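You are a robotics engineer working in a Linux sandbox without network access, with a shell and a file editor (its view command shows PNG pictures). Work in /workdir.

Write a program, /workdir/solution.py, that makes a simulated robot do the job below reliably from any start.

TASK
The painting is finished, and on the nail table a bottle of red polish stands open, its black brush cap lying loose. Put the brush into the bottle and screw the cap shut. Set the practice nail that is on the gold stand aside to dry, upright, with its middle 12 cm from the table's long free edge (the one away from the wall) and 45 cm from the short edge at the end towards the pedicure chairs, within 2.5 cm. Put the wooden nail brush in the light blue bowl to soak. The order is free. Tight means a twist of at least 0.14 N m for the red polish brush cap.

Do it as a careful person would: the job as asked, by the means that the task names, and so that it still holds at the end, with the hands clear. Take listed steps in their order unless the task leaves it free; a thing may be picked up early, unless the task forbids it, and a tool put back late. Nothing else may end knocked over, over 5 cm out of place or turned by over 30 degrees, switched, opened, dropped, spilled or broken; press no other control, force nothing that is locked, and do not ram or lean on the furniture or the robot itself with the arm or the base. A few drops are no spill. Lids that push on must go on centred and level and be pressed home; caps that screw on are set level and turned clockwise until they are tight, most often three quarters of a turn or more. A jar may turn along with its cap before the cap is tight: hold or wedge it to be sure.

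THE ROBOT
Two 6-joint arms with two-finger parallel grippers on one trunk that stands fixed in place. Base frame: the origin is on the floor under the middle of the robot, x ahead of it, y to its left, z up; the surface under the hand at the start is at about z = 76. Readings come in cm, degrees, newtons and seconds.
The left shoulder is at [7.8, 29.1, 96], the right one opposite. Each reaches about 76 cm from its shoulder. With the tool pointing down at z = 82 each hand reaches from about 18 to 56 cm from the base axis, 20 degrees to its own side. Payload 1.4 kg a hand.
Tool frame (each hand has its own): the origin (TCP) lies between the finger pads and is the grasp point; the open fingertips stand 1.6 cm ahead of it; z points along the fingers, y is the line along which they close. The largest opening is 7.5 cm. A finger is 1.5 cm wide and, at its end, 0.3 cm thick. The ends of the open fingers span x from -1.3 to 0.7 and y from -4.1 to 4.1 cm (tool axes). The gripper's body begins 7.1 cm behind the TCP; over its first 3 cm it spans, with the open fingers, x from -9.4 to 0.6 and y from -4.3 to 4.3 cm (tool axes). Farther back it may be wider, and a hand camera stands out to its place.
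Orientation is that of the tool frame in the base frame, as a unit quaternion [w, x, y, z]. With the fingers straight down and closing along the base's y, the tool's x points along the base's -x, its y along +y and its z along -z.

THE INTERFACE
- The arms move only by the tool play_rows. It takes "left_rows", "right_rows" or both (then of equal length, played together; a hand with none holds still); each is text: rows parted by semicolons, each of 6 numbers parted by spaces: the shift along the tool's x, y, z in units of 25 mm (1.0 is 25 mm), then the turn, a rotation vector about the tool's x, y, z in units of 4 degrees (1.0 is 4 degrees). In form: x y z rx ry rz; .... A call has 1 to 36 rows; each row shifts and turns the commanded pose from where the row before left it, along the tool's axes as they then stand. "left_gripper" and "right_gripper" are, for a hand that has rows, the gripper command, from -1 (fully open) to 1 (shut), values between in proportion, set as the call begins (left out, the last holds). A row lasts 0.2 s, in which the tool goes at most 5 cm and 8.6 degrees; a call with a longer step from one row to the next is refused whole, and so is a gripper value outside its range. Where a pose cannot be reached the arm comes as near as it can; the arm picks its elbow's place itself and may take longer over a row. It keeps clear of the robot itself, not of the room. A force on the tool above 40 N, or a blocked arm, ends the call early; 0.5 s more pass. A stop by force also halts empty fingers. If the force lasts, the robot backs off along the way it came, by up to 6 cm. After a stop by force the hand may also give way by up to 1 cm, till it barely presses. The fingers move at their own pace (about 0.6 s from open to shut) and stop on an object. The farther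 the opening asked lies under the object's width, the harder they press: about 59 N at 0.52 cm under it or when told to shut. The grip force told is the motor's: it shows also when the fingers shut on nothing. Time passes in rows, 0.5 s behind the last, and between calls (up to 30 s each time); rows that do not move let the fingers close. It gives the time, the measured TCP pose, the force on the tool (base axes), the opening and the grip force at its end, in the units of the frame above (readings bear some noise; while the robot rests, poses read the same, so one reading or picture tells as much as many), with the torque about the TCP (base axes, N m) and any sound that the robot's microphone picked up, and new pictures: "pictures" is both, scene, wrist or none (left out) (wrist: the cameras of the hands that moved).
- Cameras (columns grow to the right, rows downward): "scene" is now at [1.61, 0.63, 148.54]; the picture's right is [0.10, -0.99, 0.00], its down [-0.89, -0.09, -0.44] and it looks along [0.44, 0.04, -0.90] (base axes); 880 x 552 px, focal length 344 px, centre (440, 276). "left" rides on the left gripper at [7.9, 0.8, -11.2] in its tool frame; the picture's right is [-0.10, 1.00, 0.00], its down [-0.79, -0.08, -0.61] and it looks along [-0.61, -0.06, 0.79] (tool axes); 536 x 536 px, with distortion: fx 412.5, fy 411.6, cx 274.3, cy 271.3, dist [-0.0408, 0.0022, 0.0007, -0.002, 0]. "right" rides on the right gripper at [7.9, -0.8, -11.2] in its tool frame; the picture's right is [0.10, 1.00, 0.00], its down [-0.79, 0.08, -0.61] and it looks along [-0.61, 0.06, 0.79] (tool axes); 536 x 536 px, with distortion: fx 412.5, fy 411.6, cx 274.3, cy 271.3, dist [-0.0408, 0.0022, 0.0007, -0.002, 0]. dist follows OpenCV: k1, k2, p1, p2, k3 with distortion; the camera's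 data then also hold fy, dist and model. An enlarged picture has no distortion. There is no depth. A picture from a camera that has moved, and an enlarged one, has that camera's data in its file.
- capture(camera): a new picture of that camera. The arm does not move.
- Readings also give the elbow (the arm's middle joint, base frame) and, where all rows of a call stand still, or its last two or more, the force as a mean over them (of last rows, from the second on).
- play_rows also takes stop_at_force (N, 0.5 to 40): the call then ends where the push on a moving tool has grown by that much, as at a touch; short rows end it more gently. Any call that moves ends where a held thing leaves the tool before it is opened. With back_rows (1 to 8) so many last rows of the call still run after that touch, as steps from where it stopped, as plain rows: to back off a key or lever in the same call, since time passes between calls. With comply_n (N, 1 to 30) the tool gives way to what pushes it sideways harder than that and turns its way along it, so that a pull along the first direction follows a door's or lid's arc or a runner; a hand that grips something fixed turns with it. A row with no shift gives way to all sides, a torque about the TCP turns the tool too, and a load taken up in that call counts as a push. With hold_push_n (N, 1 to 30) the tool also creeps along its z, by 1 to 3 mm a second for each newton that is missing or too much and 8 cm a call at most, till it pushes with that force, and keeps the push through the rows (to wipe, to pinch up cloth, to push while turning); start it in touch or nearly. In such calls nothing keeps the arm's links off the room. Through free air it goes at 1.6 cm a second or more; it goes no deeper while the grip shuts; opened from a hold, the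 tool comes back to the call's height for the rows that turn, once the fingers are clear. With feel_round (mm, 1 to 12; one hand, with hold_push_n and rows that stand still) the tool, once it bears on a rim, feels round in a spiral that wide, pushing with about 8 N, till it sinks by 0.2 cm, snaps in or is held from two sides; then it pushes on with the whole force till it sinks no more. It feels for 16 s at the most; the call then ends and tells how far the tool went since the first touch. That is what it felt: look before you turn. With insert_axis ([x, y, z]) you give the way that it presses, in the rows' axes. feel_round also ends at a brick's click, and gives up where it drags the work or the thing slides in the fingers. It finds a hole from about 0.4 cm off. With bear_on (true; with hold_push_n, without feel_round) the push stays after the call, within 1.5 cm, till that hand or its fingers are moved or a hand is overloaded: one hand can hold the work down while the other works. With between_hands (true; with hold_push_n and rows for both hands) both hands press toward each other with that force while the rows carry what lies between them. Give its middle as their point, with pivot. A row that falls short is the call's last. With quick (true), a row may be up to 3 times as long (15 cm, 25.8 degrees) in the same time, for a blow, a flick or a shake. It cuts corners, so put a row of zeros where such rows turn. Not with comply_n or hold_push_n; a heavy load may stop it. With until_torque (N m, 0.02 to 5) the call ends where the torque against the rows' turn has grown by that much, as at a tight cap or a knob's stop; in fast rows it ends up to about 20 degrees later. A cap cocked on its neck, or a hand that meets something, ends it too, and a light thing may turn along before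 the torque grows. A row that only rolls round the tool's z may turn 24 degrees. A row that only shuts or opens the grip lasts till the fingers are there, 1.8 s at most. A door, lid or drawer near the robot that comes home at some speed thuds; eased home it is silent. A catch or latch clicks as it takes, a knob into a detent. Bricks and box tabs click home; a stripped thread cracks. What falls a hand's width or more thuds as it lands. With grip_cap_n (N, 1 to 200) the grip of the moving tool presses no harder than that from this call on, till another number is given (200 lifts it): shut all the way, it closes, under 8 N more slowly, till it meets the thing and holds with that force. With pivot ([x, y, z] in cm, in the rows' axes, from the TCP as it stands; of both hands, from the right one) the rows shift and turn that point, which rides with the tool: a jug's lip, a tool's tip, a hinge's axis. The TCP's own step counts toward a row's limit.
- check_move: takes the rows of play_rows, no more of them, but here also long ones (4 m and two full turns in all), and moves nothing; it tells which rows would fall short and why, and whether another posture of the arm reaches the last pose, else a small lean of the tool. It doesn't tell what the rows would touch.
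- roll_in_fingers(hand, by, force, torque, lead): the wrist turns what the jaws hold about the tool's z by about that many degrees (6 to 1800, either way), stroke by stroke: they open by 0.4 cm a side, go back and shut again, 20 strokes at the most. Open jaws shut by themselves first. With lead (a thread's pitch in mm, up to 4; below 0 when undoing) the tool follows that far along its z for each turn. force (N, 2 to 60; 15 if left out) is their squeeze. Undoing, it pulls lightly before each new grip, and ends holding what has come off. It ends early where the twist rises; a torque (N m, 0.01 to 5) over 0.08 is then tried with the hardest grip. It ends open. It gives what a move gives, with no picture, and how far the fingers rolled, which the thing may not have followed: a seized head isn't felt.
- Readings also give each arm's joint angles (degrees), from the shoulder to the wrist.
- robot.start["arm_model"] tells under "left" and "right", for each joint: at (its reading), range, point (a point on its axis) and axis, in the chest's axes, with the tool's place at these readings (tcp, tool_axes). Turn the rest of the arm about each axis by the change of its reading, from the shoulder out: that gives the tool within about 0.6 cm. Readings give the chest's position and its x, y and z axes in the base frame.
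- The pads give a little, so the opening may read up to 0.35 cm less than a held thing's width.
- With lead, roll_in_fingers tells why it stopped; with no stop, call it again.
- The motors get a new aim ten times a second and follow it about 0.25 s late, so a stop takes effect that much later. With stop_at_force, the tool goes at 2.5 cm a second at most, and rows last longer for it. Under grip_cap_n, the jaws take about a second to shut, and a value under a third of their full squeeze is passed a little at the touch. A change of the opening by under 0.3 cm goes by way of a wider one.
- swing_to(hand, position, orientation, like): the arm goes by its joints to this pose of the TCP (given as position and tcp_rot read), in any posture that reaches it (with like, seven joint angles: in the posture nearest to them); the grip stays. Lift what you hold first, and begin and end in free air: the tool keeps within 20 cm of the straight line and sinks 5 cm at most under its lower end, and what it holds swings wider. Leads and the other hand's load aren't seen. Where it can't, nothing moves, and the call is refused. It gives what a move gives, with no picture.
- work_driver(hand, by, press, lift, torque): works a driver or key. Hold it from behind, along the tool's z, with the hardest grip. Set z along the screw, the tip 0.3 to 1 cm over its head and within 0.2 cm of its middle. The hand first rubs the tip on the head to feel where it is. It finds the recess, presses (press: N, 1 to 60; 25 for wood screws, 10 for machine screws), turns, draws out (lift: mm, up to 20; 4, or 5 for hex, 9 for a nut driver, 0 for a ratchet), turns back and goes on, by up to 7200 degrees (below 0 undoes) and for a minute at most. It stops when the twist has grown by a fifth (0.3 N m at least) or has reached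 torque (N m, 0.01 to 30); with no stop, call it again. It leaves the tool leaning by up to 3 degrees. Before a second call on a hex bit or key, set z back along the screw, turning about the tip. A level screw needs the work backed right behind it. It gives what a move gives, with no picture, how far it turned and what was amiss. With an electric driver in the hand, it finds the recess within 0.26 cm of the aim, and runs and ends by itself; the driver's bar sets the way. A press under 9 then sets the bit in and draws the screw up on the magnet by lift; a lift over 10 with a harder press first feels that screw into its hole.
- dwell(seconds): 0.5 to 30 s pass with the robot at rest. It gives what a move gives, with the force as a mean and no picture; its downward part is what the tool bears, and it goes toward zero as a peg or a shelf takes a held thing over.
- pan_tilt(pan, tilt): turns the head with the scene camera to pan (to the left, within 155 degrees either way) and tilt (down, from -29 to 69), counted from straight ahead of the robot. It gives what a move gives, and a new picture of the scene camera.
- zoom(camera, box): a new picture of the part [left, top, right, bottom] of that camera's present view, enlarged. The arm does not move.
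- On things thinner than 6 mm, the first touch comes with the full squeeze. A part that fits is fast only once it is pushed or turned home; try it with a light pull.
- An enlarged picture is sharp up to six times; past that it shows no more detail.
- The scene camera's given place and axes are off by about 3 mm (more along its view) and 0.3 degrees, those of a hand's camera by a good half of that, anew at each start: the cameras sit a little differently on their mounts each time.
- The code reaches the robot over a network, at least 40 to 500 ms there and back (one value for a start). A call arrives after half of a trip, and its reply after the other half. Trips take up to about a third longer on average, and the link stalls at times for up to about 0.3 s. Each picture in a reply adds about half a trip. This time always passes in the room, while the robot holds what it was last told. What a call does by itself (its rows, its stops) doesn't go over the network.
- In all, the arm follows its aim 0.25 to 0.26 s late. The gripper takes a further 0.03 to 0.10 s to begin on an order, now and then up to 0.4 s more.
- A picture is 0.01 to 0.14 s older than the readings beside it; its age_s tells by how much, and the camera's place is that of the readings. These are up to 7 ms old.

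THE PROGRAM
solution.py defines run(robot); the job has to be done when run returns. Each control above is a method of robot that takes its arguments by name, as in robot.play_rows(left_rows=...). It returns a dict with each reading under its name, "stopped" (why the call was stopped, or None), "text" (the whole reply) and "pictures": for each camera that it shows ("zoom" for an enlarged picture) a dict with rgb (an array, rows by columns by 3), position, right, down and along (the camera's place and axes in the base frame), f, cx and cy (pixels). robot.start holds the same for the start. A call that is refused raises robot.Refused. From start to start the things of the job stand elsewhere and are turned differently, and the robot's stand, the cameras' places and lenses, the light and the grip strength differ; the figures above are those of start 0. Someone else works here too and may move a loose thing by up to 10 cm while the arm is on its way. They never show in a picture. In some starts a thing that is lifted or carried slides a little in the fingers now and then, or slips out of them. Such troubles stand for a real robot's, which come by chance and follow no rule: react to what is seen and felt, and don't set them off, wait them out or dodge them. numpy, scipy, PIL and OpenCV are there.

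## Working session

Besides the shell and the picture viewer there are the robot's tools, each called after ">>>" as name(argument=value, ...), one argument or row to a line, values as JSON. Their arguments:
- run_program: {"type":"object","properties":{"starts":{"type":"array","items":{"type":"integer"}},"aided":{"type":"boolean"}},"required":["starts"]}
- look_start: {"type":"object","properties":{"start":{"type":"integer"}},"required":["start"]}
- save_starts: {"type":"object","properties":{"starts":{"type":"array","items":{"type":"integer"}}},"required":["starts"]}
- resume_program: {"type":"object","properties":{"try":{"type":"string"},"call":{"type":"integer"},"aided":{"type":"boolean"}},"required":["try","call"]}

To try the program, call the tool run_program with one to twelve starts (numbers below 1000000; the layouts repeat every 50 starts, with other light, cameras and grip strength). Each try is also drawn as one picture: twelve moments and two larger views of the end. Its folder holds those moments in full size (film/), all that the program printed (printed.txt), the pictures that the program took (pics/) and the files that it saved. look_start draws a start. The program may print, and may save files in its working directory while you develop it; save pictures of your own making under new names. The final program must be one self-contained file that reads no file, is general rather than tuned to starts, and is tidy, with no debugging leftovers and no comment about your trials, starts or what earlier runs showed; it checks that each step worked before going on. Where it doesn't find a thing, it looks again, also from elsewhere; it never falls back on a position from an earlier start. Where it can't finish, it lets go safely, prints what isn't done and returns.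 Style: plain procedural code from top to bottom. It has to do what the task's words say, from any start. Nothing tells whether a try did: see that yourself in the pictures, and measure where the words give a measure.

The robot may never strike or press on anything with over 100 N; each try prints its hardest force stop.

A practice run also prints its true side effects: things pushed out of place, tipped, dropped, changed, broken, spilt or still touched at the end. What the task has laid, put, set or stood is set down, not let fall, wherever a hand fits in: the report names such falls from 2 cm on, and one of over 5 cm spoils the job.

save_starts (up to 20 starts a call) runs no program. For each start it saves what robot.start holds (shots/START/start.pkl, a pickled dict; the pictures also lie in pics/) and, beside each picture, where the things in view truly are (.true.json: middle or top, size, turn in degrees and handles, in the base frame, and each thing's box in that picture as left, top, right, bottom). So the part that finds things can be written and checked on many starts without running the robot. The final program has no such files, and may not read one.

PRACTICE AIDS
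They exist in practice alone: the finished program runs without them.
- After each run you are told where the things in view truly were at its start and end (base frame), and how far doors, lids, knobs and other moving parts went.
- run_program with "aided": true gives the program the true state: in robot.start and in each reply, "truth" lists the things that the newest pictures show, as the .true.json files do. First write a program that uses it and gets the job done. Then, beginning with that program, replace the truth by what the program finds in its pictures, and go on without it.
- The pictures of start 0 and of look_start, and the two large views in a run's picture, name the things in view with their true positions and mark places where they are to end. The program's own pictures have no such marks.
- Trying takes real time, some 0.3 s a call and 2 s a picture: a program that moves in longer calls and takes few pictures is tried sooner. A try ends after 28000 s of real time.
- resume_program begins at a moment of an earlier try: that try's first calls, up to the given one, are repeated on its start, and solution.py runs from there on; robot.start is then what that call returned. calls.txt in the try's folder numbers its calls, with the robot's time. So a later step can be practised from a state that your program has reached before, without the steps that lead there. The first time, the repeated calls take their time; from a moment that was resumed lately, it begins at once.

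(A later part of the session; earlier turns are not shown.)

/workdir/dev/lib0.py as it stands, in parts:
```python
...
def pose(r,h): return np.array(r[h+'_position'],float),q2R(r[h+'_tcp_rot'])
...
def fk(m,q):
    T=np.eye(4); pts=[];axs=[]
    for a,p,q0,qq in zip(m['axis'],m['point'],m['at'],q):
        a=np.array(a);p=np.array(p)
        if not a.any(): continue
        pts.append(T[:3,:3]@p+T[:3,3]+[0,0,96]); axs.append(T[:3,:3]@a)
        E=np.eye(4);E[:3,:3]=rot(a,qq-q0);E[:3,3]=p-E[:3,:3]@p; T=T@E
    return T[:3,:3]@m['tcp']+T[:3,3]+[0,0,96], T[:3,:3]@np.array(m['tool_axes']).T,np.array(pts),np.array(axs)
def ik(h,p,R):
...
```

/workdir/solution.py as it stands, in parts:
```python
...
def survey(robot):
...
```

```bash
cd /workdir; cat > dev/lib1.py <<'E'
from scipy.optimize import least_squares
from scipy.spatial import cKDTree
TZ=76.
def axes(p): return np.stack([p['right'],p['down'],p['along']],1)
def project(p,X):
    c=(np.asarray(X,float)-p['position'])@axes(p); z=np.maximum(c[...,2],1e-3)
    x,y=c[...,0]/z,c[...,1]/z
    if 'dist' in p:
        k1,k2,p1,p2,_=p['dist']; r=np.minimum(x*x+y*y,2); g=1+k1*r+k2*r*r
        x,y=x*g+2*p1*x*y*(r<2)+p2*(r+2*x*x)*(r<2), y*g+p1*(r+2*y*y)*(r<2)+2*p2*x*y*(r<2)
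    return np.stack([p['cx']+p['f']*x,p['cy']+p.get('fy',p['f'])*y],-1)
def rays(p,uv):
    K=np.array([[p['f'],0,p['cx']],[0,p.get('fy',p['f']),p['cy']],[0,0,1]])
    n=cv2.undistortPoints(np.asarray(uv,float).reshape(-1,1,2),K,np.asarray(p.get('dist',np.zeros(5)),float)).reshape(-1,2)
    return np.c_[n,np.ones(len(n))]@axes(p).T
def onplane(p,uv,z=TZ):
    d=rays(p,uv); return p['position']+d*((z-p['position'][2])/d[:,2])[:,None]
def ortho(p,x0,x1,y0,y1,s=10,z=TZ):
    X,Y=np.meshgrid(x0+np.arange(int((x1-x0)*s))/s,y0+np.arange(int((y1-y0)*s))/s,indexing='ij')
    uv=project(p,np.stack([X,Y,0*X+z],-1)).astype('f4'); h,w=p['rgb'].shape[:2]
    ok=(uv[...,0]>1)&(uv[...,0]<w-2)&(uv[...,1]>1)&(uv[...,1]<h-2)
    return cv2.remap(p['rgb'],uv,None,cv2.INTER_LINEAR)*ok[...,None].astype('u1'),ok
def spots(im,s=10):
    bg=cv2.medianBlur(im,int(2.6*s)|1).astype('f4')+2
    ra=(cv2.GaussianBlur(im.astype('f4'),(0,0),.08*s)+2)/bg
    d=1-ra[...,1]
    n,lab,st,ce=cv2.connectedComponentsWithStats((d>.12).astype('u1'))
    out=[];k=int(1.1*s); yy,xx=np.mgrid[-k:k+1,-k:k+1]
    for i in range(1,n):
        a=st[i,4]/s/s; c,r=int(round(ce[i,0])),int(round(ce[i,1]))
        if not .05<a<1.6 or min(r,c)<k or r>=im.shape[0]-k or c>=im.shape[1]-k: continue
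        sl=np.s_[r-k:r+k+1,c-k:c+k+1]; D=d[sl]; m=lab[sl]==i
        if not m.any(): continue
        pk=D[m].max(); w=np.maximum(D-.3*pk,0)*m
        mu=np.array([(w*yy).sum(),(w*xx).sum()])/w.sum(); ev=np.linalg.eigvalsh(np.cov(np.stack([yy[m],xx[m]]),aweights=w[m]+1e-6))
        rad=np.hypot(yy,xx)/s; r0=np.sqrt(a/np.pi); ring=(rad>r0+.2)&(rad<r0+.45)
        if pk<.18 or ev[1]>3*ev[0] or np.percentile(np.abs(ra[sl][ring]-1),95)>.12 or bg[r,c,1]<60: continue
        col=(ra[sl]*w[...,None]).sum((0,1))/w.sum()
        if col[0]-col[1]<.06: continue
        out.append([(r+mu[0])/s,(c+mu[1])/s,np.sqrt((D*(rad<r0+.2)).sum().clip(1))/s,(1-col[0])/(1-col[1]),(1-col[2])/(1-col[1])])
    return np.array(out).reshape(-1,5)
def mosaic(pics,x0,x1,y0,y1,s=10):
    M=None
    for p in sorted(pics,key=lambda p:p['f']):
        o,ok=ortho(p,x0,x1,y0,y1,s)
        if M is None: M=o
        else: M[ok]=o[ok]
    return M
E
cat > /tmp/a.py <<'E'
exec(open('dev/lib0.py').read());exec(open('dev/lib1.py').read())
S=pickle.load(open('runs/008_start0/survey.pkl','rb'))
M=mosaic([S['work']['pictures']['scene']]+[t['pictures']['zoom'] for t in S['tiles']],20,105,-78,78)
sp=spots(M); print(len(sp),len(S['tiles']))
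V=M[...,::-1].copy()
for x,y,*_ in sp: cv2.circle(V,(int(y*10),int(x*10)),10,(0,255,0),1)
cv2.imwrite('/tmp/m.png',V[::-1,::-1])
E
time python3 /tmp/a.py
```

```text
95 4
real	0m1.094s
user	0m0.998s
sys	0m0.236s
```

View /tmp/m.png

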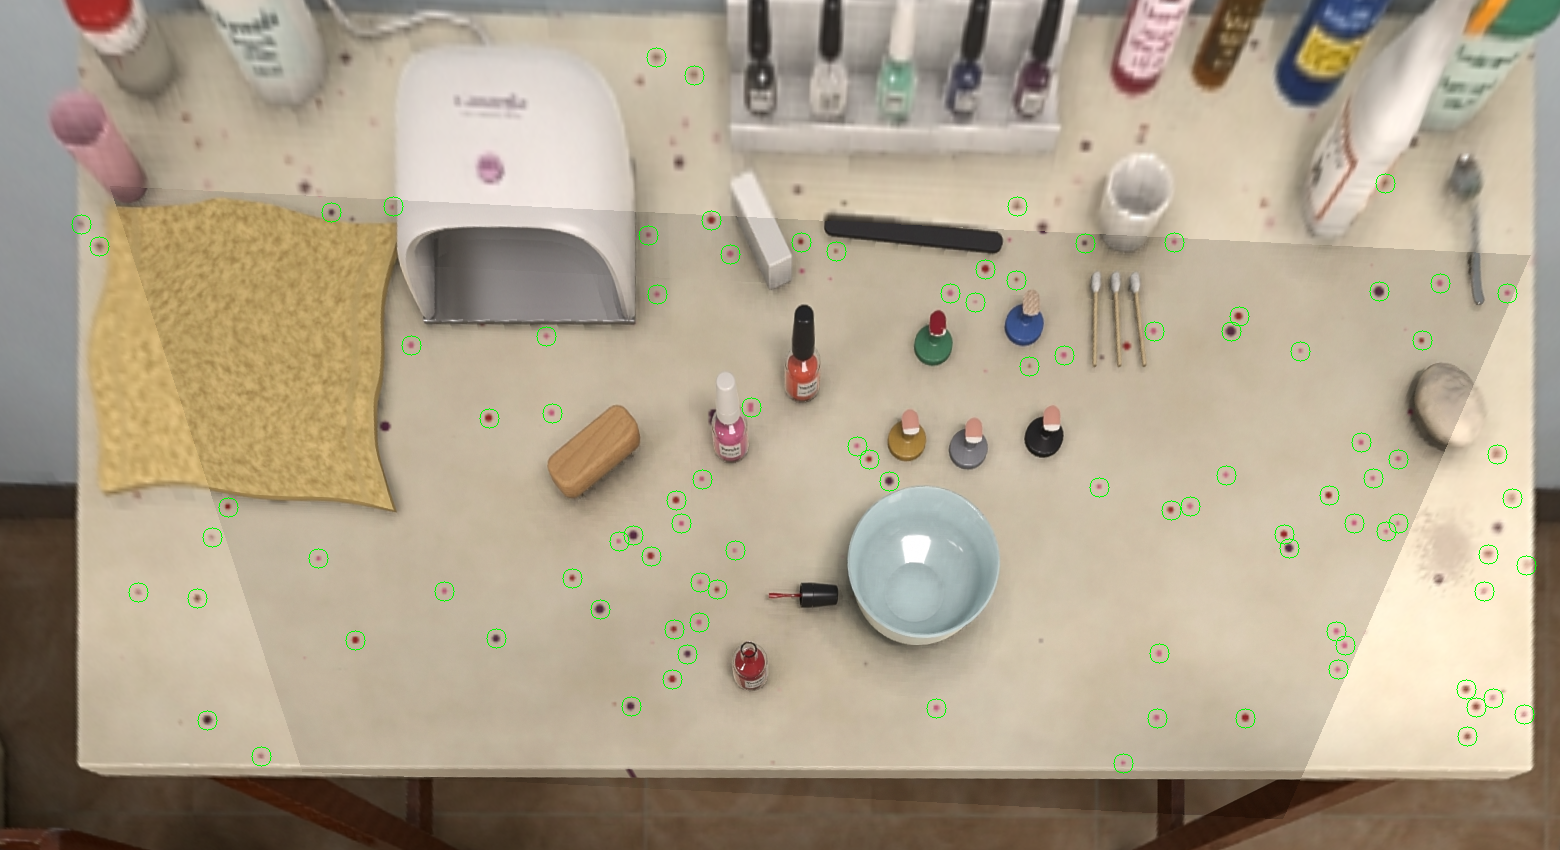

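```bash
cd /workdir; cat >> dev/lib1.py <<'E'
def moved(p,o,e):
    """camera p after the hand turns by e[3:] (deg) about o and shifts by e[:3]"""
    D=Rot.from_rotvec(np.radians(e[3:])).as_matrix(); q=dict(p)
    q['position']=o+e[:3]+D@(p['position']-o)
    for k in('right','down','along'): q[k]=D@p[k]
    return q
def wrist_spots(p):
    c=p['position']; g=np.array([[u,v] for u in(0,268,535) for v in(0,100,200,300,440)],float)
    d=rays(p,g); d/=np.linalg.norm(d,axis=1)[:,None]
    P=c+d*np.minimum((c[2]-TZ)/np.maximum(-d[:,2],.3),55)[:,None]
    x0,y0=P[:,:2].min(0);x1,y1=P[:,:2].max(0)
    o,ok=ortho(p,x0,x1,y0,y1); sp=spots(o); sp[:,:2]+=[x0,y0]
    return sp
def register(p,o,sp,MAP,C0=np.diag([.8,.8,.8,3.5,3.5,3.5])**2):
    if len(sp)<2: return None
    uv=project(p,np.c_[sp[:,:2],np.full(len(sp),TZ)])
    f=lambda e:onplane(moved(p,o,e),uv)[:,:2]
    X=f(np.zeros(6)); J=np.stack([(f(np.eye(6)[k]*.1)-X)/.1 for k in range(6)],-1)
    like=-.5*((np.log(sp[:,None,2]/MAP[None,:,2])/.2)**2+((sp[:,None,3]-MAP[None,:,3])/.15)**2+((sp[:,None,4]-MAP[None,:,4])/.15)**2)+2
    def gains(e,C):
        S=J@C@J.transpose(0,2,1)+np.eye(2)*.15**2
        r=MAP[None,:,:2]-(X+J@e)[:,None]
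        return -.5*np.einsum('nmi,nij,nmj->nm',r,np.linalg.inv(S),r)-np.log(2*np.pi*np.sqrt(np.linalg.det(S))/70)[:,None]+like,S,r
    G,_,_=gains(np.zeros(6),C0); best=(0,[])
    for k in np.argsort(-G.ravel())[:20]:
        i,j=np.unravel_index(k,G.shape); e,C=np.zeros(6),C0; pairs=[];sc=0
        while True:
            g,S,r=gains(e,C)
            if pairs:
                for a,b in pairs: g[a]=-9;g[:,b]=-9
                i,j=np.unravel_index(g.argmax(),g.shape)
                if g[i,j]<0: break
            K=C@J[i].T@np.linalg.inv(S[i]); e=e+K@r[i,j]; C=C-K@J[i]@C; pairs.append((i,j)); sc+=g[i,j]
        if sc>best[0]: best=(sc,pairs,e)
    if len(best[1])<2: return None
    I,Jm=np.array(best[1]).T; L=np.linalg.cholesky(np.linalg.inv(C0)).T; e=best[2]
    for it in range(3):
        s=least_squares(lambda e:np.r_[(f(e)[I]-MAP[Jm,:2]).ravel()/.04,L@e],e,loss='soft_l1',f_scale=2); e=s.x
        d,j=cKDTree(MAP[:,:2]).query(f(e)); I=np.where(d<.35)[0]; Jm=j[I]
    return e,np.linalg.inv(s.jac.T@s.jac),len(I),np.sqrt((d[I]**2).mean()),best[0]
E
cat > /tmp/a.py <<'E'
exec(open('dev/lib0.py').read());exec(open('dev/lib1.py').read())
np.set_printoptions(linewidth=200,suppress=True,precision=2)
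ALL={}
for st in(0,3,4,5):
    S=pickle.load(open(f'runs/008_start{st}/survey.pkl','rb'))
    MAP=np.vstack([spots(ortho(t['pictures']['zoom'],20,105,-78,78)[0]) for t in S['tiles']]); MAP[:,:2]+=[20,-78]
    MAP=MAP[[i for i in range(len(MAP)) if i==0 or np.linalg.norm(MAP[:i,:2]-MAP[i,:2],axis=1).min()>.4]]
    s0,out=pickle.load(open(f'runs/008_start{st}/cal.pkl','rb')); res=[]
    for h,pc,Rc,r in out:
        p=r['pictures'][h]; o,R=pose(r,h); sp=wrist_spots(p); g=register(p,o,sp,MAP)
        if g is None: print(st,h,'none',len(sp)); continue
        e,C,n,rms,sc=g
        q=r[h+'_joint angles']; _,_,pts,ax=fk(s0['arm_model'][h],q)
        Jq=np.vstack([np.cross(ax,o-pts).T*np.pi/180,ax.T])
        res.append(dict(h=h,e=e,C=C,n=n,q=q,J=Jq,o=o,R=R,pts=pts,ax=ax,pc=pc,Rc=Rc))
        if st==0: print(h[0],len(sp),n,'%.2f'%rms,e,'sd%.2f'%np.sqrt(np.diag(C))[3:].max(),np.linalg.solve(Jq,e).round(1),np.delete(q,2).round())
    ALL[st]=res
pickle.dump(ALL,open('dev/calres.pkl','wb'))
E
time python3 /tmp/a.py | sed 's/  */ /g' | head -48
```

```text
r 3 3 0.00 [ 0.01 0.35 0.26 3.25 -1.86 1.5 ] sd1.86 [-0.5 -3. 3.5 -3.6 -2.5 -2. ] [ 20. 30. 87. 62. 100. -100.]
r 24 23 0.03 [-0.12 0.29 0.49 3.1 -1.85 1.59] sd0.06 [-0.1 -3.5 4.4 -4.3 -1.8 -1.4] [35. 31. 65. 73. 94. 20.]
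r 3 3 0.00 [ 0.18 0.16 0.16 2.55 -3.3 1.02] sd1.92 [-0.3 -3.3 3.8 -4.3 -1.2 -1.5] [17. 33. 80. 76. 89. 12.]
r 4 4 0.01 [-0.31 0.62 0.04 3.3 -0.58 1. ] sd0.38 [ 0.2 -2.7 3.6 -3.7 -2.1 -0.9] [ 42. 39. 74. 69. 105. -87.]
r 5 5 0.01 [-0.47 0.8 0.06 3.29 -0.64 1.3 ] sd0.32 [ 0.5 -2.8 3.7 -3.8 -2. -0.8] [ 42. 38. 75. 68. 106. -87.]
r 4 4 0.01 [-0.34 0.64 0.02 3.28 -0.57 1.08] sd0.37 [ 0.2 -2.7 3.6 -3.8 -2.1 -0.9] [ 42. 39. 74. 69. 105. -88.]
r 13 13 0.01 [-0.13 0.51 0.12 3.5 -1.25 1.27] sd0.19 [ 0.1 -4.5 7.2 -6. -1.8 -1.2] [ 43. 49. 46. 84. 90. -21.]
r 10 9 0.01 [-0.33 0.4 0.51 3.11 -1.87 1.57] sd0.08 [ 0.1 -3.4 4.1 -4.1 -1.6 -1.4] [33. 31. 81. 68. 95. 76.]
r 16 16 0.01 [ 0.21 0.1 0.43 2.59 -3.07 1.54] sd0.08 [-0.7 -3.3 3.7 -3.7 -2. -2.1] [ 12. 30. 74. 74. 85. -56.]
r 10 10 0.01 [ 0.28 0.07 0.58 2.47 -3.34 1.41] sd0.13 [-0.8 -2.9 2.8 -3. -1.9 -2.3] [ 8. 24. 90. 67. 77. -91.]
r 11 11 0.01 [ 0.23 0.07 0.6 2.46 -3.43 1.42] sd0.12 [-0.8 -3.1 3. -3.1 -1.9 -2.3] [ 9. 22. 91. 67. 77. -91.]
r 10 10 0.01 [ 0.31 -0.1 0.58 2.5 -3.42 1.18] sd0.13 [-1.1 -3. 2.8 -3. -2. -2.4] [ 8. 23. 90. 67. 76. -92.]
r 17 17 0.01 [ 0.17 0.12 0.5 2.88 -3.06 1.3 ] sd0.07 [-0.9 -3.2 2.6 -2.8 -2.1 -2.1] [ 15. 13. 98. 67. 83. -70.]
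r 21 21 0.01 [-0.04 0.42 0.57 3.23 -1.86 1.61] sd0.05 [-0.1 -3.5 5.1 -4.8 -1.6 -1.3] [ 40. 43. 62. 61. 80. -37.]
r 3 3 0.00 [-0.13 0.29 -0.41 3.26 -1.35 0.62] sd1.85 [-0.2 -3.3 5.1 -5. -2.2 -1.4] [ 24. 47. 60. 83. 118. -71.]
r 20 20 0.01 [ 0.1 -0.1 0.7 2.44 -3.66 1.42] sd0.05 [-0.7 -5.6 9.3 -6.6 -1.9 -2.3] [ 11. 54. 43. 77. 59. -79.]
r 20 20 0.01 [ 0.14 -0.11 0.74 2.42 -3.71 1.44] sd0.05 [-0.7 -5.5 9.1 -6.5 -1.9 -2.3] [ 11. 54. 44. 76. 59. -78.]
r 18 18 0.02 [ 0.23 -0.35 0.68 2.49 -3.69 1.12] sd0.06 [-1. -5.2 8.6 -6.3 -1.9 -2.4] [ 11. 54. 45. 75. 58. -79.]
r 6 5 0.01 [ 0.01 0.05 0.43 2.97 -2.44 1.26] sd0.80 [-0.5 -3.4 4.2 -4.4 -1.7 -1.7] [26. 32. 81. 65. 93. 46.]
r 21 11 0.01 [-0.25 0.15 0.55 2.56 -1.48 1.64] sd0.06 [-0.2 -4.2 6.1 -5.1 -1.7 -1.6] [ 34. 40. 58. 68. 113. 58.]
r 12 9 0.01 [ 0.01 0.14 0.44 2.72 -2.59 1.72] sd0.10 [-0.3 -3.7 4.9 -4.8 -1.8 -1.9] [23. 37. 72. 64. 93. 22.]
r 6 6 0.00 [-0.22 0.51 0.28 3.12 -1.53 1.43] sd0.34 [-0. -3. 2.8 -3. -2.3 -1.4] [ 25. 19. 91. 67. 108. -102.]
r 7 7 0.00 [-0.22 0.42 0.31 3.12 -1.61 1.45] sd0.35 [-0.2 -3.1 2.9 -3. -2.3 -1.6] [ 25. 17. 92. 67. 109. -101.]
r 6 6 0.00 [-0.18 0.26 0.27 3.09 -1.56 1.16] sd0.35 [-0.4 -3.1 2.9 -3. -2.3 -1.5] [ 24. 19. 91. 67. 108. -103.]
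r 9 9 0.01 [-0.14 0.4 0.39 3.28 -1.73 1.16] sd0.21 [-0.2 -3.7 5. -4.5 -1.9 -1.3] [ 31. 38. 64. 77. 93. -97.]
r 5 5 0.01 [-0.29 0.47 -0.24 3.52 -1.18 0.84] sd0.45 [ 0.1 -2.9 3. -3.5 -2.4 -1.3] [ 29. 25. 89. 75. 120. -73.]
r 21 21 0.01 [ 0.02 0.41 0.57 3.28 -2.09 1.48] sd0.05 [-0.2 -3.4 4.5 -4.4 -1.7 -1.4] [ 36. 37. 64. 70. 77. -54.]
r 8 7 0.00 [ 0.04 -0.3 0.43 2.22 -3.48 1.43] sd0.25 [-0.9 -4.6 7. -6. -1.7 -2.4] [ 7. 47. 55. 80. 87. 56.]
r 7 6 0.00 [ 0.04 -0.38 0.36 2.23 -3.55 1.22] sd0.31 [-1. -5.8 9.5 -7.4 -1.6 -2.3] [ 7. 52. 45. 87. 87. 58.]
r 8 7 0.00 [ 0.05 -0.4 0.44 2.2 -3.69 1.3 ] sd0.18 [-1. -6.1 9.9 -7.6 -1.6 -2.4] [ 7. 52. 43. 88. 87. 58.]
r 13 12 0.02 [-0.38 0.38 0.44 3.04 -1.28 1.32] sd0.05 [ 0. -3.5 4.3 -4. -1.7 -1.3] [ 35. 31. 71. 78. 110. 80.]
r 2 2 0.00 [ 0.32 0.49 0.1 3.39 -1.54 1.17] sd2.20 [-0.4 -2. 1.7 -2.7 -2.2 -1.9] [ 24. 32. 82. 75. 97. -55.]
r 27 22 0.02 [ 0.18 -0.23 0.68 2.05 -3.81 1.58] sd0.05 [-1. -5.5 8.6 -6.2 -2. -2.4] [ 5. 46. 41. 85. 69. -63.]
r 25 19 0.01 [ 0.16 -0.29 0.87 1.96 -3.54 1.74] sd0.06 [-1.1 -3.2 3. -3.1 -2.2 -2.4] [ 11. 18. 100. 42. 76. -26.]
r 25 21 0.01 [ 0.12 -0.06 0.88 1.85 -3.46 1.88] sd0.06 [-0.7 -3.1 2.9 -3.1 -2. -2.1] [ 12. 18. 99. 42. 77. -25.]
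r 25 21 0.02 [ 0.14 -0.27 0.94 1.9 -3.61 1.79] sd0.06 [-1.1 -3.3 2.9 -3.1 -2.1 -2.3] [ 12. 16. 100. 41. 76. -26.]
l 11 11 0.01 [ 0.38 0.34 -0.12 1.27 -0.02 0.53] sd0.06 [-0.2 1.4 -2.3 1.7 1.1 -0. ] [ 37. 42. 50. 69. 81. -27.]
l 20 20 0.01 [0.21 0.19 0.03 0.54 0.27 0.29] sd0.06 [-0.2 0.8 -1.3 0.9 0.5 0.1] [ 15. 36. 74. 63. 86. -30.]
l 19 15 0.01 [ 0.2 0.32 -0.16 0.97 0.17 0.4 ] sd0.07 [-0.2 0.7 -0.8 0.7 0.8 -0. ] [ 26. 31. 75. 56. 83. -20.]
l 17 17 0.01 [-0.05 -0.01 0.06 0.92 -0.11 0.04] sd0.17 [ 0.4 0. -0.3 0.4 0.9 0.5] [17. 36. 67. 81. 86. 44.]
l 18 18 0.01 [ 0.04 0.14 -0.02 0.87 0.09 0.3 ] sd0.16 [ 0.1 0.3 -0.5 0.5 0.8 0.4] [17. 38. 66. 81. 85. 44.]
l 18 18 0.01 [ 0.01 0.01 0.04 0.9 -0.18 0.11] sd0.15 [ 0.3 0.1 -0.3 0.3 0.9 0.5] [17. 36. 67. 81. 86. 44.]
l 13 13 0.01 [ 0.02 0.38 -0.37 1.22 -0.28 0.35] sd0.05 [ 0.1 0.2 0.5 0.1 1.1 -0.1] [ 50. 32. 79. 44. 110. 38.]
l 20 18 0.01 [ 0.13 0.26 -0.04 1.05 -0.04 0.25] sd0.07 [-0. 0.5 -0.6 0.6 1. 0. ] [ 30. 28. 77. 64. 88. -11.]
l 18 18 0.00 [ 0.28 0.07 0.07 0.72 -0.35 0. ] sd0.16 [ 0.1 0.7 -1.3 0.6 0.8 0.1] [24. 46. 59. 81. 91. -9.]
l 19 14 0.01 [ 0.15 0.12 -0.1 0.82 0.25 0.27] sd0.08 [ 0.1 0.8 -1. 0.8 0.7 0.1] [ 21. 28. 71. 63. 80. -29.]
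l 18 14 0.01 [ 0.26 0.29 -0.05 0.73 0.22 0.39] sd0.08 [-0.2 0.8 -1.2 0.9 0.6 -0. ] [ 21. 27. 72. 62. 79. -29.]
l 21 16 0.01 [ 0.15 0.12 -0.08 0.79 0.16 0.24] sd0.07 [ 0.1 0.7 -0.9 0.7 0.7 0.1] [ 21. 26. 73. 61. 79. -29.]
real	0m20.566s
user	0m20.724s
sys	0m0.651s
```

```bash
cd /workdir; cat > /tmp/b.py <<'E'
exec(open('dev/lib0.py').read())
np.set_printoptions(linewidth=200,suppress=True,precision=2)
ALL=pickle.load(open('dev/calres.pkl','rb'))
def tw(F,c,o): return np.vstack([np.c_[F,np.cross(F.T,o-c).T*np.pi/180],np.c_[np.zeros((3,3)),F]])
def feats(d):
    o,R,pts,ax,J=d['o'],d['R'],d['pts'],d['ax'],d['J']
    z=R[:,2]; W=o-16.64*z-4.41*R[:,0]
    F5=np.c_[ax[4],np.cross(z,ax[4]),z]; F4=np.c_[ax[4],ax[3],np.cross(ax[4],ax[3])]
    F1=np.c_[np.cross(ax[1],[0,0,1]),ax[1],[0,0,1]]
    m=[(1.5,(pts[1]+pts[2])/2,1),(1.0,(pts[2]+pts[3])/2,2),(.5,pts[3],2),(.45,W,3),(.7,W+7*z,4)]
    tau=np.array([sum(np.cross(c-pts[j],[0,0,-9.8*k])@ax[j]/100 for k,c,l in m if l>=j) for j in range(6)])
    dq=ik(d['h'],d['pc'],d['Rc'])[0]-np.delete(d['q'],2)
    return dict(j=(J,.7),l5=(tw(F5,W+16.64*z,o),[.4]*3+[3]*3),l4=(tw(F4,W,o),[.8]*3+[2]*3),l5o=(tw(F5,o,o)[:,3:],3),l1o=(tw(F1,o,o),[.4]*3+[3]*3),tool=(tw(R,o,o),[.2]*3+[.3]*3),base=(tw(np.eye(3),np.array([45,0,76]),o),[.6,.6,.3,.3,.3,.3]),g=((J*tau)[:,1:5],[.1,.1,.5,.5]),bl=(J*np.tanh(dq/.1),.2),sg=((J*np.tanh(tau/.05))[:,3:5],.2))
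for keys in(['j'],['j','l5'],['l5o','l5','base'],['l1o','base'],['j','l5','tool','base'],['j','l5','tool','base','g'],['j','l5','l4','tool','base','g'],['j','l5','l4','tool','base','g','bl'],['j','l5','l4','tool','base','g','bl','sg'],['j','l5','tool','base','g','bl','sg'],['j','l5','l5o','l1o','l4','tool','base','g','bl','sg']):
    RS=[];PS=[]
    for st,res in ALL.items():
        for h in('left','right'):
            D=[d for d in res if d['h']==h and d['n']>=6 and np.sqrt(np.diag(d['C']))[3:].max()<.3]
            Fs=[feats(d) for d in D]
            A=[np.hstack([f[k][0]*f[k][1] for k in keys]) for f in Fs]
            Wt=[np.linalg.inv(d['C']+np.diag([.06,.06,.06,.1,.1,.1])**2) for d in D]
            H=np.eye(A[0].shape[1])+sum(a.T@w@a for a,w in zip(A,Wt)); b=sum(a.T@w@d['e'] for a,w,d in zip(A,Wt,D))
            for a,w,d in zip(A,Wt,D): RS.append(d['e']-a@np.linalg.solve(H-a.T@w@a,b-a.T@w@d['e']))
            PS.append(np.linalg.solve(H,b))
    RS=np.array(RS);print(keys,RS.std(0),np.abs(RS).max(0))
    if keys[-1]=='sg' and len(keys)==8:
        PS=np.array(PS);i=0
        for k in keys:
            n=Fs[0][k][0].shape[1]; v=PS[:,i:i+n]*Fs[0][k][1]; print('    ',k,v.mean(0),v.std(0)); i+=n
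E
python3 /tmp/b.py
```

```text
['j'] [0.21 0.21 0.22 0.23 0.4  0.15] [0.85 0.66 1.32 1.03 2.85 0.39]
['j', 'l5'] [0.18 0.18 0.2  0.21 0.37 0.14] [0.76 0.63 1.46 0.76 2.83 0.32]
['l5o', 'l5', 'base'] [0.13 0.12 0.19 0.26 0.36 0.26] [0.87 0.49 1.31 0.77 2.82 1.1 ]
['l1o', 'base'] [0.21 0.19 0.22 0.34 0.61 0.23] [0.99 0.7  1.37 1.26 2.8  0.68]
['j', 'l5', 'tool', 'base'] [0.11 0.11 0.17 0.13 0.35 0.15] [0.73 0.38 1.35 0.49 2.77 0.47]
['j', 'l5', 'tool', 'base', 'g'] [0.1  0.1  0.15 0.11 0.3  0.15] [0.68 0.34 1.33 0.47 2.73 0.41]
['j', 'l5', 'l4', 'tool', 'base', 'g'] [0.1  0.1  0.15 0.11 0.3  0.15] [0.67 0.34 1.33 0.49 2.74 0.41]
['j', 'l5', 'l4', 'tool', 'base', 'g', 'bl'] [0.1  0.09 0.15 0.11 0.29 0.13] [0.64 0.29 1.32 0.45 2.69 0.3 ]
['j', 'l5', 'l4', 'tool', 'base', 'g', 'bl', 'sg'] [0.1  0.09 0.15 0.11 0.29 0.12] [0.64 0.25 1.32 0.45 2.7  0.31]
     j [ 0.02  0.02  0.57  0.01 -0.01  0.01] [0.26 0.21 1.25 0.24 0.08 0.14]
     l5 [-0.01  0.01 -0.16  0.28 -0.07 -0.2 ] [0.11 0.07 0.16 0.54 0.2  1.96]
     l4 [-0.05 -0.01 -0.09  0.06 -0.01  0.07] [0.45 0.14 0.1  0.64 1.59 0.21]
     tool [-0.02  0.02 -0.04 -0.06 -0.07 -0.01] [0.12 0.13 0.04 0.08 0.12 0.03]
     base [ 0.38 -0.04  0.27  0.   -0.7  -0.05] [0.7  0.51 0.27 0.24 0.28 0.08]
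     g [ 0.04 -0.07  0.21  0.16] [0.04 0.35 0.36 0.14]
     bl [-0.08 -0.02 -0.   -0.02 -0.03 -0.01] [0.03 0.05 0.07 0.07 0.01 0.02]
     sg [0.13 0.09] [0.09 0.03]
['j', 'l5', 'tool', 'base', 'g', 'bl', 'sg'] [0.1  0.08 0.15 0.11 0.28 0.12] [0.66 0.22 1.33 0.43 2.69 0.31]
['j', 'l5', 'l5o', 'l1o', 'l4', 'tool', 'base', 'g', 'bl', 'sg'] [0.1  0.08 0.15 0.11 0.29 0.11] [0.64 0.22 1.32 0.44 2.67 0.32]
```

```bash
cd /workdir; sed -i '/^for keys in/,$d' /tmp/b.py; cp /tmp/b.py /tmp/b0.py; cat >> /tmp/b.py <<'E'
keys=['j','l5','l4','tool','base','g','bl','sg']
for st,res in ALL.items():
    for h in('left','right'):
        D=[d for d in res if d['h']==h and d['n']>=6 and np.sqrt(np.diag(d['C']))[3:].max()<.3]
        for it in range(2):
            Fs=[feats(d) for d in D]
            A=[np.hstack([f[k][0]*f[k][1] for k in keys]) for f in Fs]
            Wt=[np.linalg.inv(d['C']+np.diag([.06,.06,.06,.1,.1,.1])**2) for d in D]
            H=np.eye(A[0].shape[1])+sum(a.T@w@a for a,w in zip(A,Wt)); b=sum(a.T@w@d['e'] for a,w,d in zip(A,Wt,D))
            RS=np.array([d['e']-a@np.linalg.solve(H-a.T@w@a,b-a.T@w@d['e']) for a,w,d in zip(A,Wt,D)])
            bad=(np.abs(RS[:,:3]).max(1)>.35)
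            if it==0:
                for d,r,f in zip(D,RS,Fs):
                    if np.abs(r[:3]).max()>.35: print('  out',st,h,d['n'],r,np.delete(d['q'],2).round(),np.linalg.solve(d['J'],r))
                D=[d for d,k in zip(D,bad) if not k]
        E=np.array([d['e'] for d in D])
        print(st,h,len(D),'res',RS.std(0),'mean e',E.mean(0),'sd',E.std(0))
E
python3 /tmp/b.py | sed 's/  */ /g'
```

```text
 out 0 left 8 [-0.31 -0.04 -0.41 0.21 0.77 -0.11] [ 8. 59. 19. 86. 91. 19.] [ 0.13 -2.73 6.38 -2.85 0.1 -0.01]
0 left 35 res [0.09 0.08 0.06 0.09 0.07 0.11] mean e [ 0.11 0.16 -0.06 0.8 0.11 0.27] sd [0.17 0.14 0.1 0.27 0.24 0.13]
0 right 23 res [0.05 0.08 0.03 0.06 0.09 0.11] mean e [ 0.04 0.05 0.57 2.62 -2.83 1.47] sd [0.19 0.28 0.18 0.47 0.89 0.2 ]
 out 3 left 14 [ 0.64 -0.2 1.32 -0.45 -2.7 -0.11] [ 8. 60. 19. 86. 91. 19.] [ 0.1 1.14 -5.34 1.46 -0.06 0.01]
 out 3 left 17 [-0.29 -0.16 -0.49 0.08 0.76 -0.12] [ 8. 61. 17. 87. 92. 19.] [ 0.22 -5.92 13.1 -6.41 -0. 0.11]
3 left 32 res [0.05 0.04 0.05 0.07 0.07 0.08] mean e [-0.2 0.15 0.24 1.32 -2.16 0.57] sd [0.16 0.23 0.15 0.31 0.34 0.3 ]
3 right 24 res [0.05 0.1 0.07 0.11 0.11 0.15] mean e [-0.15 0.12 0.12 0.45 -0.51 -1.46] sd [0.19 0.15 0.14 0.24 0.35 0.16]
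4 left 34 res [0.03 0.07 0.07 0.08 0.09 0.1 ] mean e [ 0.23 -0.57 -0.3 1.21 -1.23 -1.23] sd [0.07 0.15 0.07 0.19 0.31 0.29]
4 right 22 res [0.09 0.12 0.07 0.1 0.12 0.15] mean e [-0.13 -0.72 -0.06 -1.72 1.67 -3.03] sd [0.29 0.35 0.18 0.56 1.33 0.31]
 out 5 left 19 [ 0.35 -0.06 0.41 -0.24 -0.73 0.08] [ 21. 28. 71. 62. 79. -29.] [-0.08 0.14 -1.01 0.11 0.04 -0.01]
 out 5 left 11 [ 0.17 -0.03 0.43 -0.18 -0.45 -0.29] [11. 45. 49. 68. 99. 28.] [-0.04 0.12 -1.13 0.48 -0.18 -0.29]
 out 5 left 10 [-0.33 0.01 -0.7 0.3 1.79 -0.23] [ 8. 57. 22. 84. 91. 18.] [ 0.05 2.37 -3.18 2.63 -0.01 -0.18]
5 left 30 res [0.18 0.07 0.21 0.11 0.43 0.12] mean e [-0.61 0.73 -0.08 1.22 1.12 1.17] sd [0.24 0.16 0.21 0.3 0.61 0.14]
5 right 18 res [0.08 0.09 0.09 0.1 0.13 0.08] mean e [-0.29 0.17 -0.5 -0.74 1.51 3.69] sd [0.23 0.36 0.14 0.95 0.88 0.2 ]
```

```bash
cd /workdir; cp /tmp/b0.py /tmp/b.py; cat >> /tmp/b.py <<'E'
keys=['j','l5','l4','tool','base','g','bl','sg']
for st,h in((5,'left'),):
        res=ALL[st]
        D=[d for d in res if d['h']==h and d['n']>=6 and np.sqrt(np.diag(d['C']))[3:].max()<.3]
        Fs=[feats(d) for d in D]
        A=[np.hstack([f[k][0]*f[k][1] for k in keys]) for f in Fs]
        Wt=[np.linalg.inv(d['C']+np.diag([.06,.06,.06,.1,.1,.1])**2) for d in D]
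        H=np.eye(A[0].shape[1])+sum(a.T@w@a for a,w in zip(A,Wt)); b=sum(a.T@w@d['e'] for a,w,d in zip(A,Wt,D))
        x=np.linalg.solve(H,b)
        for a,d in zip(A,D):
            r=d['e']-a@x
            print(d['n'],np.delete(d['q'],2).round(),np.linalg.solve(d['J'],r).round(1),(ik(d['h'],d['pc'],d['Rc'])[0]-np.delete(d['q'],2)).round(1),(d['o']-d['pc']).round(1))
E
python3 /tmp/b.py | sed 's/  */ /g'
```

```text
16 [ 15. 36. 75. 63. 86. -30.] [-0. -0.3 0.2 -0.1 -0.1 -0.1] [ 0.1 -0.1 -0.7 0.1 0.5 0. ] [-0.3 -0. -0.4]
21 [ 26. 31. 76. 56. 83. -20.] [-0.1 -0.2 0.3 -0.3 0. -0. ] [-0.1 -0.6 -0.5 -0.3 -0.2 0.3] [-0.3 0.2 -0.6]
16 [17. 36. 67. 80. 86. 44.] [-0. 0.1 -0.2 0.1 0. 0.1] [-0.2 0.6 -0.5 0.5 -0.3 0.3] [ 0. -0.1 0.2]
15 [17. 37. 67. 81. 85. 44.] [-0.2 0. -0.3 0.2 -0.2 0. ] [ 0.3 -0.7 -0.1 0.1 0.4 0.3] [ 0. 0.1 -0.4]
16 [17. 36. 68. 80. 86. 45.] [-0. 0.1 -0.1 0.1 -0. 0.1] [-0. 0.3 -1. 0.7 -0.5 -0.5] [-0.1 0.1 -0.3]
17 [ 50. 32. 79. 44. 110. 38.] [ 0.1 -0.3 0.6 -0.5 0.1 -0.1] [-0. 0.6 -0.2 -0.3 0.1 -0.5] [-0.2 0. 0.4]
17 [ 30. 28. 78. 63. 88. -10.] [-0. 0.1 0.1 0. 0. 0. ] [-0.4 0.5 -0.7 0.5 -0.6 -0.9] [-0.1 -0.1 0. ]
13 [24. 46. 59. 81. 91. -9.] [-0.1 -0. -0. 0. -0.1 -0.1] [-0.2 0.9 -1. 0.7 0.2 0.3] [-0.1 -0.1 0.2]
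19 [ 21. 27. 72. 62. 80. -28.] [ 0.1 0.1 -0.2 0.2 0.1 0. ] [-0.3 -0.3 -0.6 0.3 -0.6 -0.7] [-0.1 -0. -0.5]
19 [ 21. 28. 71. 62. 79. -29.] [-0.1 0.1 -0.7 0.1 0. -0. ] [ 0. -0.5 0.2 -0. 0. 0. ] [ 0.1 0. -0.3]
20 [ 21. 26. 73. 61. 79. -29.] [ 0.1 0.2 -0.2 0.2 0. -0. ] [-0.1 1.1 -1.2 0.9 -0.2 -0.4] [-0.1 0. 0.3]
16 [38. 28. 86. 51. 94. 16.] [ 0. -0.2 0.3 -0.5 0. 0. ] [ 0. 0.9 0.1 -0.2 0.2 0.2] [ 0. -0. 0.6]
10 [ 22. 11. 107. 51. 102. 50.] [-0.1 -0.4 0.4 -0.2 -0.1 -0.2] [-0.4 -0.3 -0.1 0.6 0.2 0.2] [ 0.1 -0.3 -0.2]
19 [ 6. 8. 100. 47. 66. -42.] [-0.1 -0.1 0.2 -0.1 -0. -0.1] [-0.2 -0.2 -0.1 -0.1 -0.4 0.3] [-0. 0. -0.2]
19 [ 5. 9. 100. 47. 66. -42.] [-0.1 -0. -0.2 -0.1 0. -0. ] [ 0.5 -0.4 0.3 -0.3 -0. 0.4] [ 0.1 0.3 -0.1]
19 [ 5. 7. 102. 46. 66. -42.] [ 0.1 0.1 0.2 0.2 -0. -0. ] [ 0. 1. -1.5 1.1 -0.1 -0.3] [-0.2 0. -0.1]
16 [35. 26. 79. 74. 96. 83.] [ 0. 0.1 0.4 -0.4 0.1 0.2] [ 0. 1. -1.2 0.7 -0.3 -0.2] [-0. 0.2 0.1]
15 [ 18. 14. 95. 63. 71. -68.] [ 0.2 -0. 0.3 -0.2 0.1 0.2] [ 0. -0.2 -0.6 0.8 -0.2 -0.6] [ 0.1 0. -0.3]
20 [ 11. 40. 51. 73. 74. -43.] [ 0. 0.6 -1.3 0.6 -0. -0. ] [-0. 1.8 -2.1 1.2 0.3 0.3] [-0.2 -0. 0.5]
15 [ 25. 15. 102. 54. 83. -38.] [-0.1 -0.2 0.4 -0.1 -0. -0. ] [ 0.2 -0.3 -0.2 0.2 0.3 0.1] [-0. 0. -0.2]
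15 [ 25. 15. 102. 54. 83. -38.] [-0.1 -0.2 0.4 -0.1 0. 0. ] [ 0.2 -0.4 -0.3 0.4 0.1 0.1] [ 0.1 0. -0.3]
15 [ 25. 14. 103. 54. 83. -38.] [ 0.2 -0.1 0.4 -0.1 0. 0.1] [ 0.1 0.7 -1. 0.5 -0.4 -0.3] [-0.2 0.2 0. ]
13 [38. 50. 46. 84. 81. 84.] [ 0.2 0.4 -0.6 0.2 0.2 0.4] [ 0.2 1. -0.9 0.9 0.5 0.1] [ 0.1 -0. 0.4]
18 [ 13. 25. 80. 71. 86. -43.] [-0.1 0.1 -0.1 -0. -0.1 -0.1] [-0.1 -0.5 -0.2 0.2 -0.3 -0.4] [ 0. 0. -0.4]
16 [20. 44. 58. 74. 92. 33.] [-0.2 0.1 -0.4 0.2 -0. -0.1] [ 0.3 0.7 -0.5 0.4 0.3 0.1] [0.1 0.1 0.4]
16 [20. 45. 58. 74. 92. 33.] [-0.1 -0.2 -0.1 0. -0.1 -0. ] [ 0.4 -0.4 -0.5 0.4 0.2 0.3] [ 0. 0.2 -0.5]
16 [20. 43. 58. 74. 93. 34.] [ 0.1 0. -0.2 0. 0. 0. ] [ 0. 1.5 -1.1 1.1 -0.3 -0.6] [0.2 0. 0.6]
14 [ 9. 23. 98. 46. 68. -58.] [ 0.1 -0.4 0.3 0. 0. -0. ] [ 0.1 -0.4 -0.5 0.6 -0.2 -0.6] [-0.1 0.1 -0.5]
11 [ 24. 55. 38. 74. 72. -56.] [-0. 0.4 -0.9 0.4 0.1 0.1] [ 0.2 1.7 -2. 1.4 0.2 -0.3] [0.1 0.1 0.6]
22 [31. 27. 72. 68. 97. 31.] [ 0. 0. 0. -0.1 0. 0. ] [ 0.4 -0.2 -0.4 0.8 0.5 0.4] [ 0.2 0.1 -0.3]
11 [11. 45. 49. 68. 99. 28.] [-0. 0.2 -0.9 0.5 -0.1 -0.2] [ 0.2 2. -2.8 1.7 0.5 -0.4] [-0.2 0. 0.4]
10 [ 8. 57. 22. 84. 91. 18.] [-0. 3.5 -6. 3.8 -0.1 -0.2] [ 3.7 -10. 24.1 -14. 8.8 9.1] [0.9 1.2 2.2]
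12 [ 8. 59. 20. 84. 91. 19.] [ 0.1 2.3 -4.4 2.7 -0. -0.2] [ 3.7 -11.6 25.8 -14.6 8.8 8.8] [1.1 1.1 1.7]
```

```bash
cd /workdir; cat > /tmp/c.py <<'E'
exec(open('dev/lib0.py').read())
np.set_printoptions(linewidth=200,suppress=True,precision=2)
for st in(0,3,4,5):
    s0,out=pickle.load(open(f'runs/008_start{st}/cal.pkl','rb'))
    for hh in('left','right'):
        O=[o for o in out if o[0]==hh]; L=[];S=[];T=[]
        for a,b in zip(O[:-1],O[1:]):
            if np.allclose(a[1],b[1]) or b[3]['stopped']: 
                if b[3]['stopped']: print(b[3]['stopped'])
                continue
            sl=Rot.from_matrix(a[2].T@b[2]).as_rotvec()
            q1=ik(hh,b[1],b[2])[0]; q0=ik(hh,a[1]+.85*(b[1]-a[1]),a[2]@Rot.from_rotvec(sl*.85).as_matrix())[0]
            q=b[3][hh+'_joint angles'];L.append(q1-np.delete(q,2)); S.append(q1-q0)
            o,R,pts,ax=fk(s0['arm_model'][hh],q); z=R[:,2];W=o-16.64*z-4.41*R[:,0]
            m=[(1.5,(pts[1]+pts[2])/2,1),(1.0,(pts[2]+pts[3])/2,2),(.5,pts[3],2),(.45,W,3),(.7,W+7*z,4)]
            T.append([sum(np.cross(c-pts[j],[0,0,-9.8*k])@ax[j]/100 for k,c,l in m if l>=j) for j in range(6)])
        L,S,T=np.array(L),np.array(S),np.array(T); o=''
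        for j in range(6):
            m=np.abs(S[:,j])>.5; A=np.c_[np.ones(m.sum()),np.sign(S[m,j])]; x=np.linalg.lstsq(A,L[m,j],rcond=None)[0]
            o+=' | %5.2f %4.2f (%.2f)'%(x[0],x[1],(L[m,j]-A@x).std())
        print(st,hh[0],o)
print(T.mean(0),T.std(0))
E
python3 /tmp/c.py
```

```text
0 l  |  0.09 0.06 (0.23) |  0.24 0.63 (0.65) | -0.54 0.50 (1.12) |  0.29 0.35 (0.63) |  0.01 0.33 (0.15) | -0.05 0.16 (0.18)
0 r  |  0.03 0.17 (0.22) | -1.06 0.81 (1.80) |  1.66 -0.04 (3.05) | -1.53 -0.43 (2.61) |  0.20 0.42 (0.49) | -0.21 0.33 (0.74)
3 l  |  0.07 0.17 (0.13) |  0.20 0.60 (0.46) | -0.46 0.39 (0.67) |  0.22 0.32 (0.36) | -0.04 0.34 (0.12) | -0.11 0.28 (0.13)
3 r  | -0.41 0.24 (0.51) | -1.38 0.87 (2.36) |  2.03 -0.03 (3.26) | -1.77 -0.79 (3.10) | -0.34 0.49 (0.78) | -1.30 0.15 (1.59)
4 l  |  0.05 0.16 (0.18) |  0.35 0.73 (0.42) | -0.86 0.63 (0.51) |  0.51 0.27 (0.41) | -0.03 0.28 (0.14) | -0.06 0.35 (0.17)
4 r  | -0.42 0.20 (0.51) | -1.39 0.85 (2.30) |  1.94 0.01 (3.16) | -1.62 -0.58 (3.13) | -0.33 0.44 (0.82) | -1.33 0.11 (1.57)
5 l  |  0.02 0.12 (0.18) |  0.31 0.69 (0.44) | -0.85 0.57 (0.50) |  0.45 0.42 (0.32) | -0.02 0.34 (0.13) | -0.15 0.37 (0.20)
5 r  | -0.43 0.12 (0.49) | -1.48 0.81 (2.34) |  1.92 -0.21 (3.29) | -1.57 -0.52 (3.15) | -0.36 0.46 (0.75) | -1.27 0.05 (1.58)
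[ 0.   10.27  5.33  0.06 -0.02  0.  ] [0.   1.32 0.18 0.18 0.12 0.  ]
```

```bash
cd /workdir; cat > /tmp/c2.py <<'E'
exec(open('dev/lib0.py').read())
np.set_printoptions(linewidth=200,suppress=True,precision=2)
for st in(3,):
    s0,out=pickle.load(open(f'runs/008_start{st}/cal.pkl','rb'))
    base=set(out[0][3].keys())
    for i,(h,p,R,r) in enumerate(out):
        l=ik(h,p,R)[0]-np.delete(r[h+'_joint angles'],2)
        if np.abs(l).max()>2.5 or [k for k in set(r)-base if 'allow' not in k]: print(i,h,ik(h,p,R)[0].round(),l.round(1),{k:r[k] for k in set(r)-base if 'allow' not in k},r['stopped'],r['time_s'],[x for x in r['text'].split('\n') if ':' not in x])
E
python3 /tmp/c2.py | sed 's/  */ /g' | cut -c1-400 | head -20
```

```text
21 right [ 25. 17. 92. 67. 109. -102.] [-1.6 -1.4 1.2 -1. -0.7 -2.7] {} None 82.0 []
22 right [ 25. 17. 92. 67. 109. -102.] [-1.4 -0.2 0.4 -0.5 -1.3 -2.6] {} None 84.0 []
28 right [ 7. 47. 55. 80. 87. 56.] [-0.7 -3.9 8.4 -7.1 -0. -4.1] {'right hand out of reach, approached as far as the arm can': 'row 1 (row 1: joint 4 at its end (1 is at the shoulder); short by 0.5 cm and 2.0 degrees)'} None 98.8 []
29 right [ 7. 47. 55. 80. 87. 56.] [-0.9 -4.1 8.8 -7.6 -0.2 -4.3] {} None 100.9 []
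30 right [ 36. 25. 80. 70. 112. 79.] [ -0. -9.5 14.9 -10.3 1.9 -3.4] {} None 102.9 []
31 right [ 24. 27. 90. 68. 98. -57.] [-1.4 -5.9 9.7 -8.4 1.6 -4.9] {} None 107.3 []
32 right [ 5. 41. 52. 78. 69. -65.] [-1. -5.4 11.4 -7.3 -1.2 -5.1] {} None 109.5 []
33 right [ 11. 15. 105. 37. 76. -28.] [-1.4 -3.1 5.9 -5.3 -1.3 -5.1] {} None 111.5 []
34 right [ 11. 15. 105. 37. 76. -28.] [-1.8 -3.3 6.1 -5.3 -2.2 -5.3] {} None 113.5 []
35 right [ 11. 15. 105. 37. 76. -28.] [-1.7 -2.1 5.2 -4.9 -1.8 -5.2] {} None 115.5 []
70 left [12. 47. 46. 69. 99. 27.] [ 3.4 -13.2 26.5 -16.6 8.1 8.1] {'left hand out of reach, approached as far as the arm can': 'row 2 (row 2: joint 4 at its end (1 is at the shoulder); short by 0.8 cm and 4.0 degrees)'} None 211.9 []
71 left [12. 47. 46. 69. 99. 27.] [ 3.3 -13.7 29. -17.5 7.9 8. ] {} None 214.1 []
```

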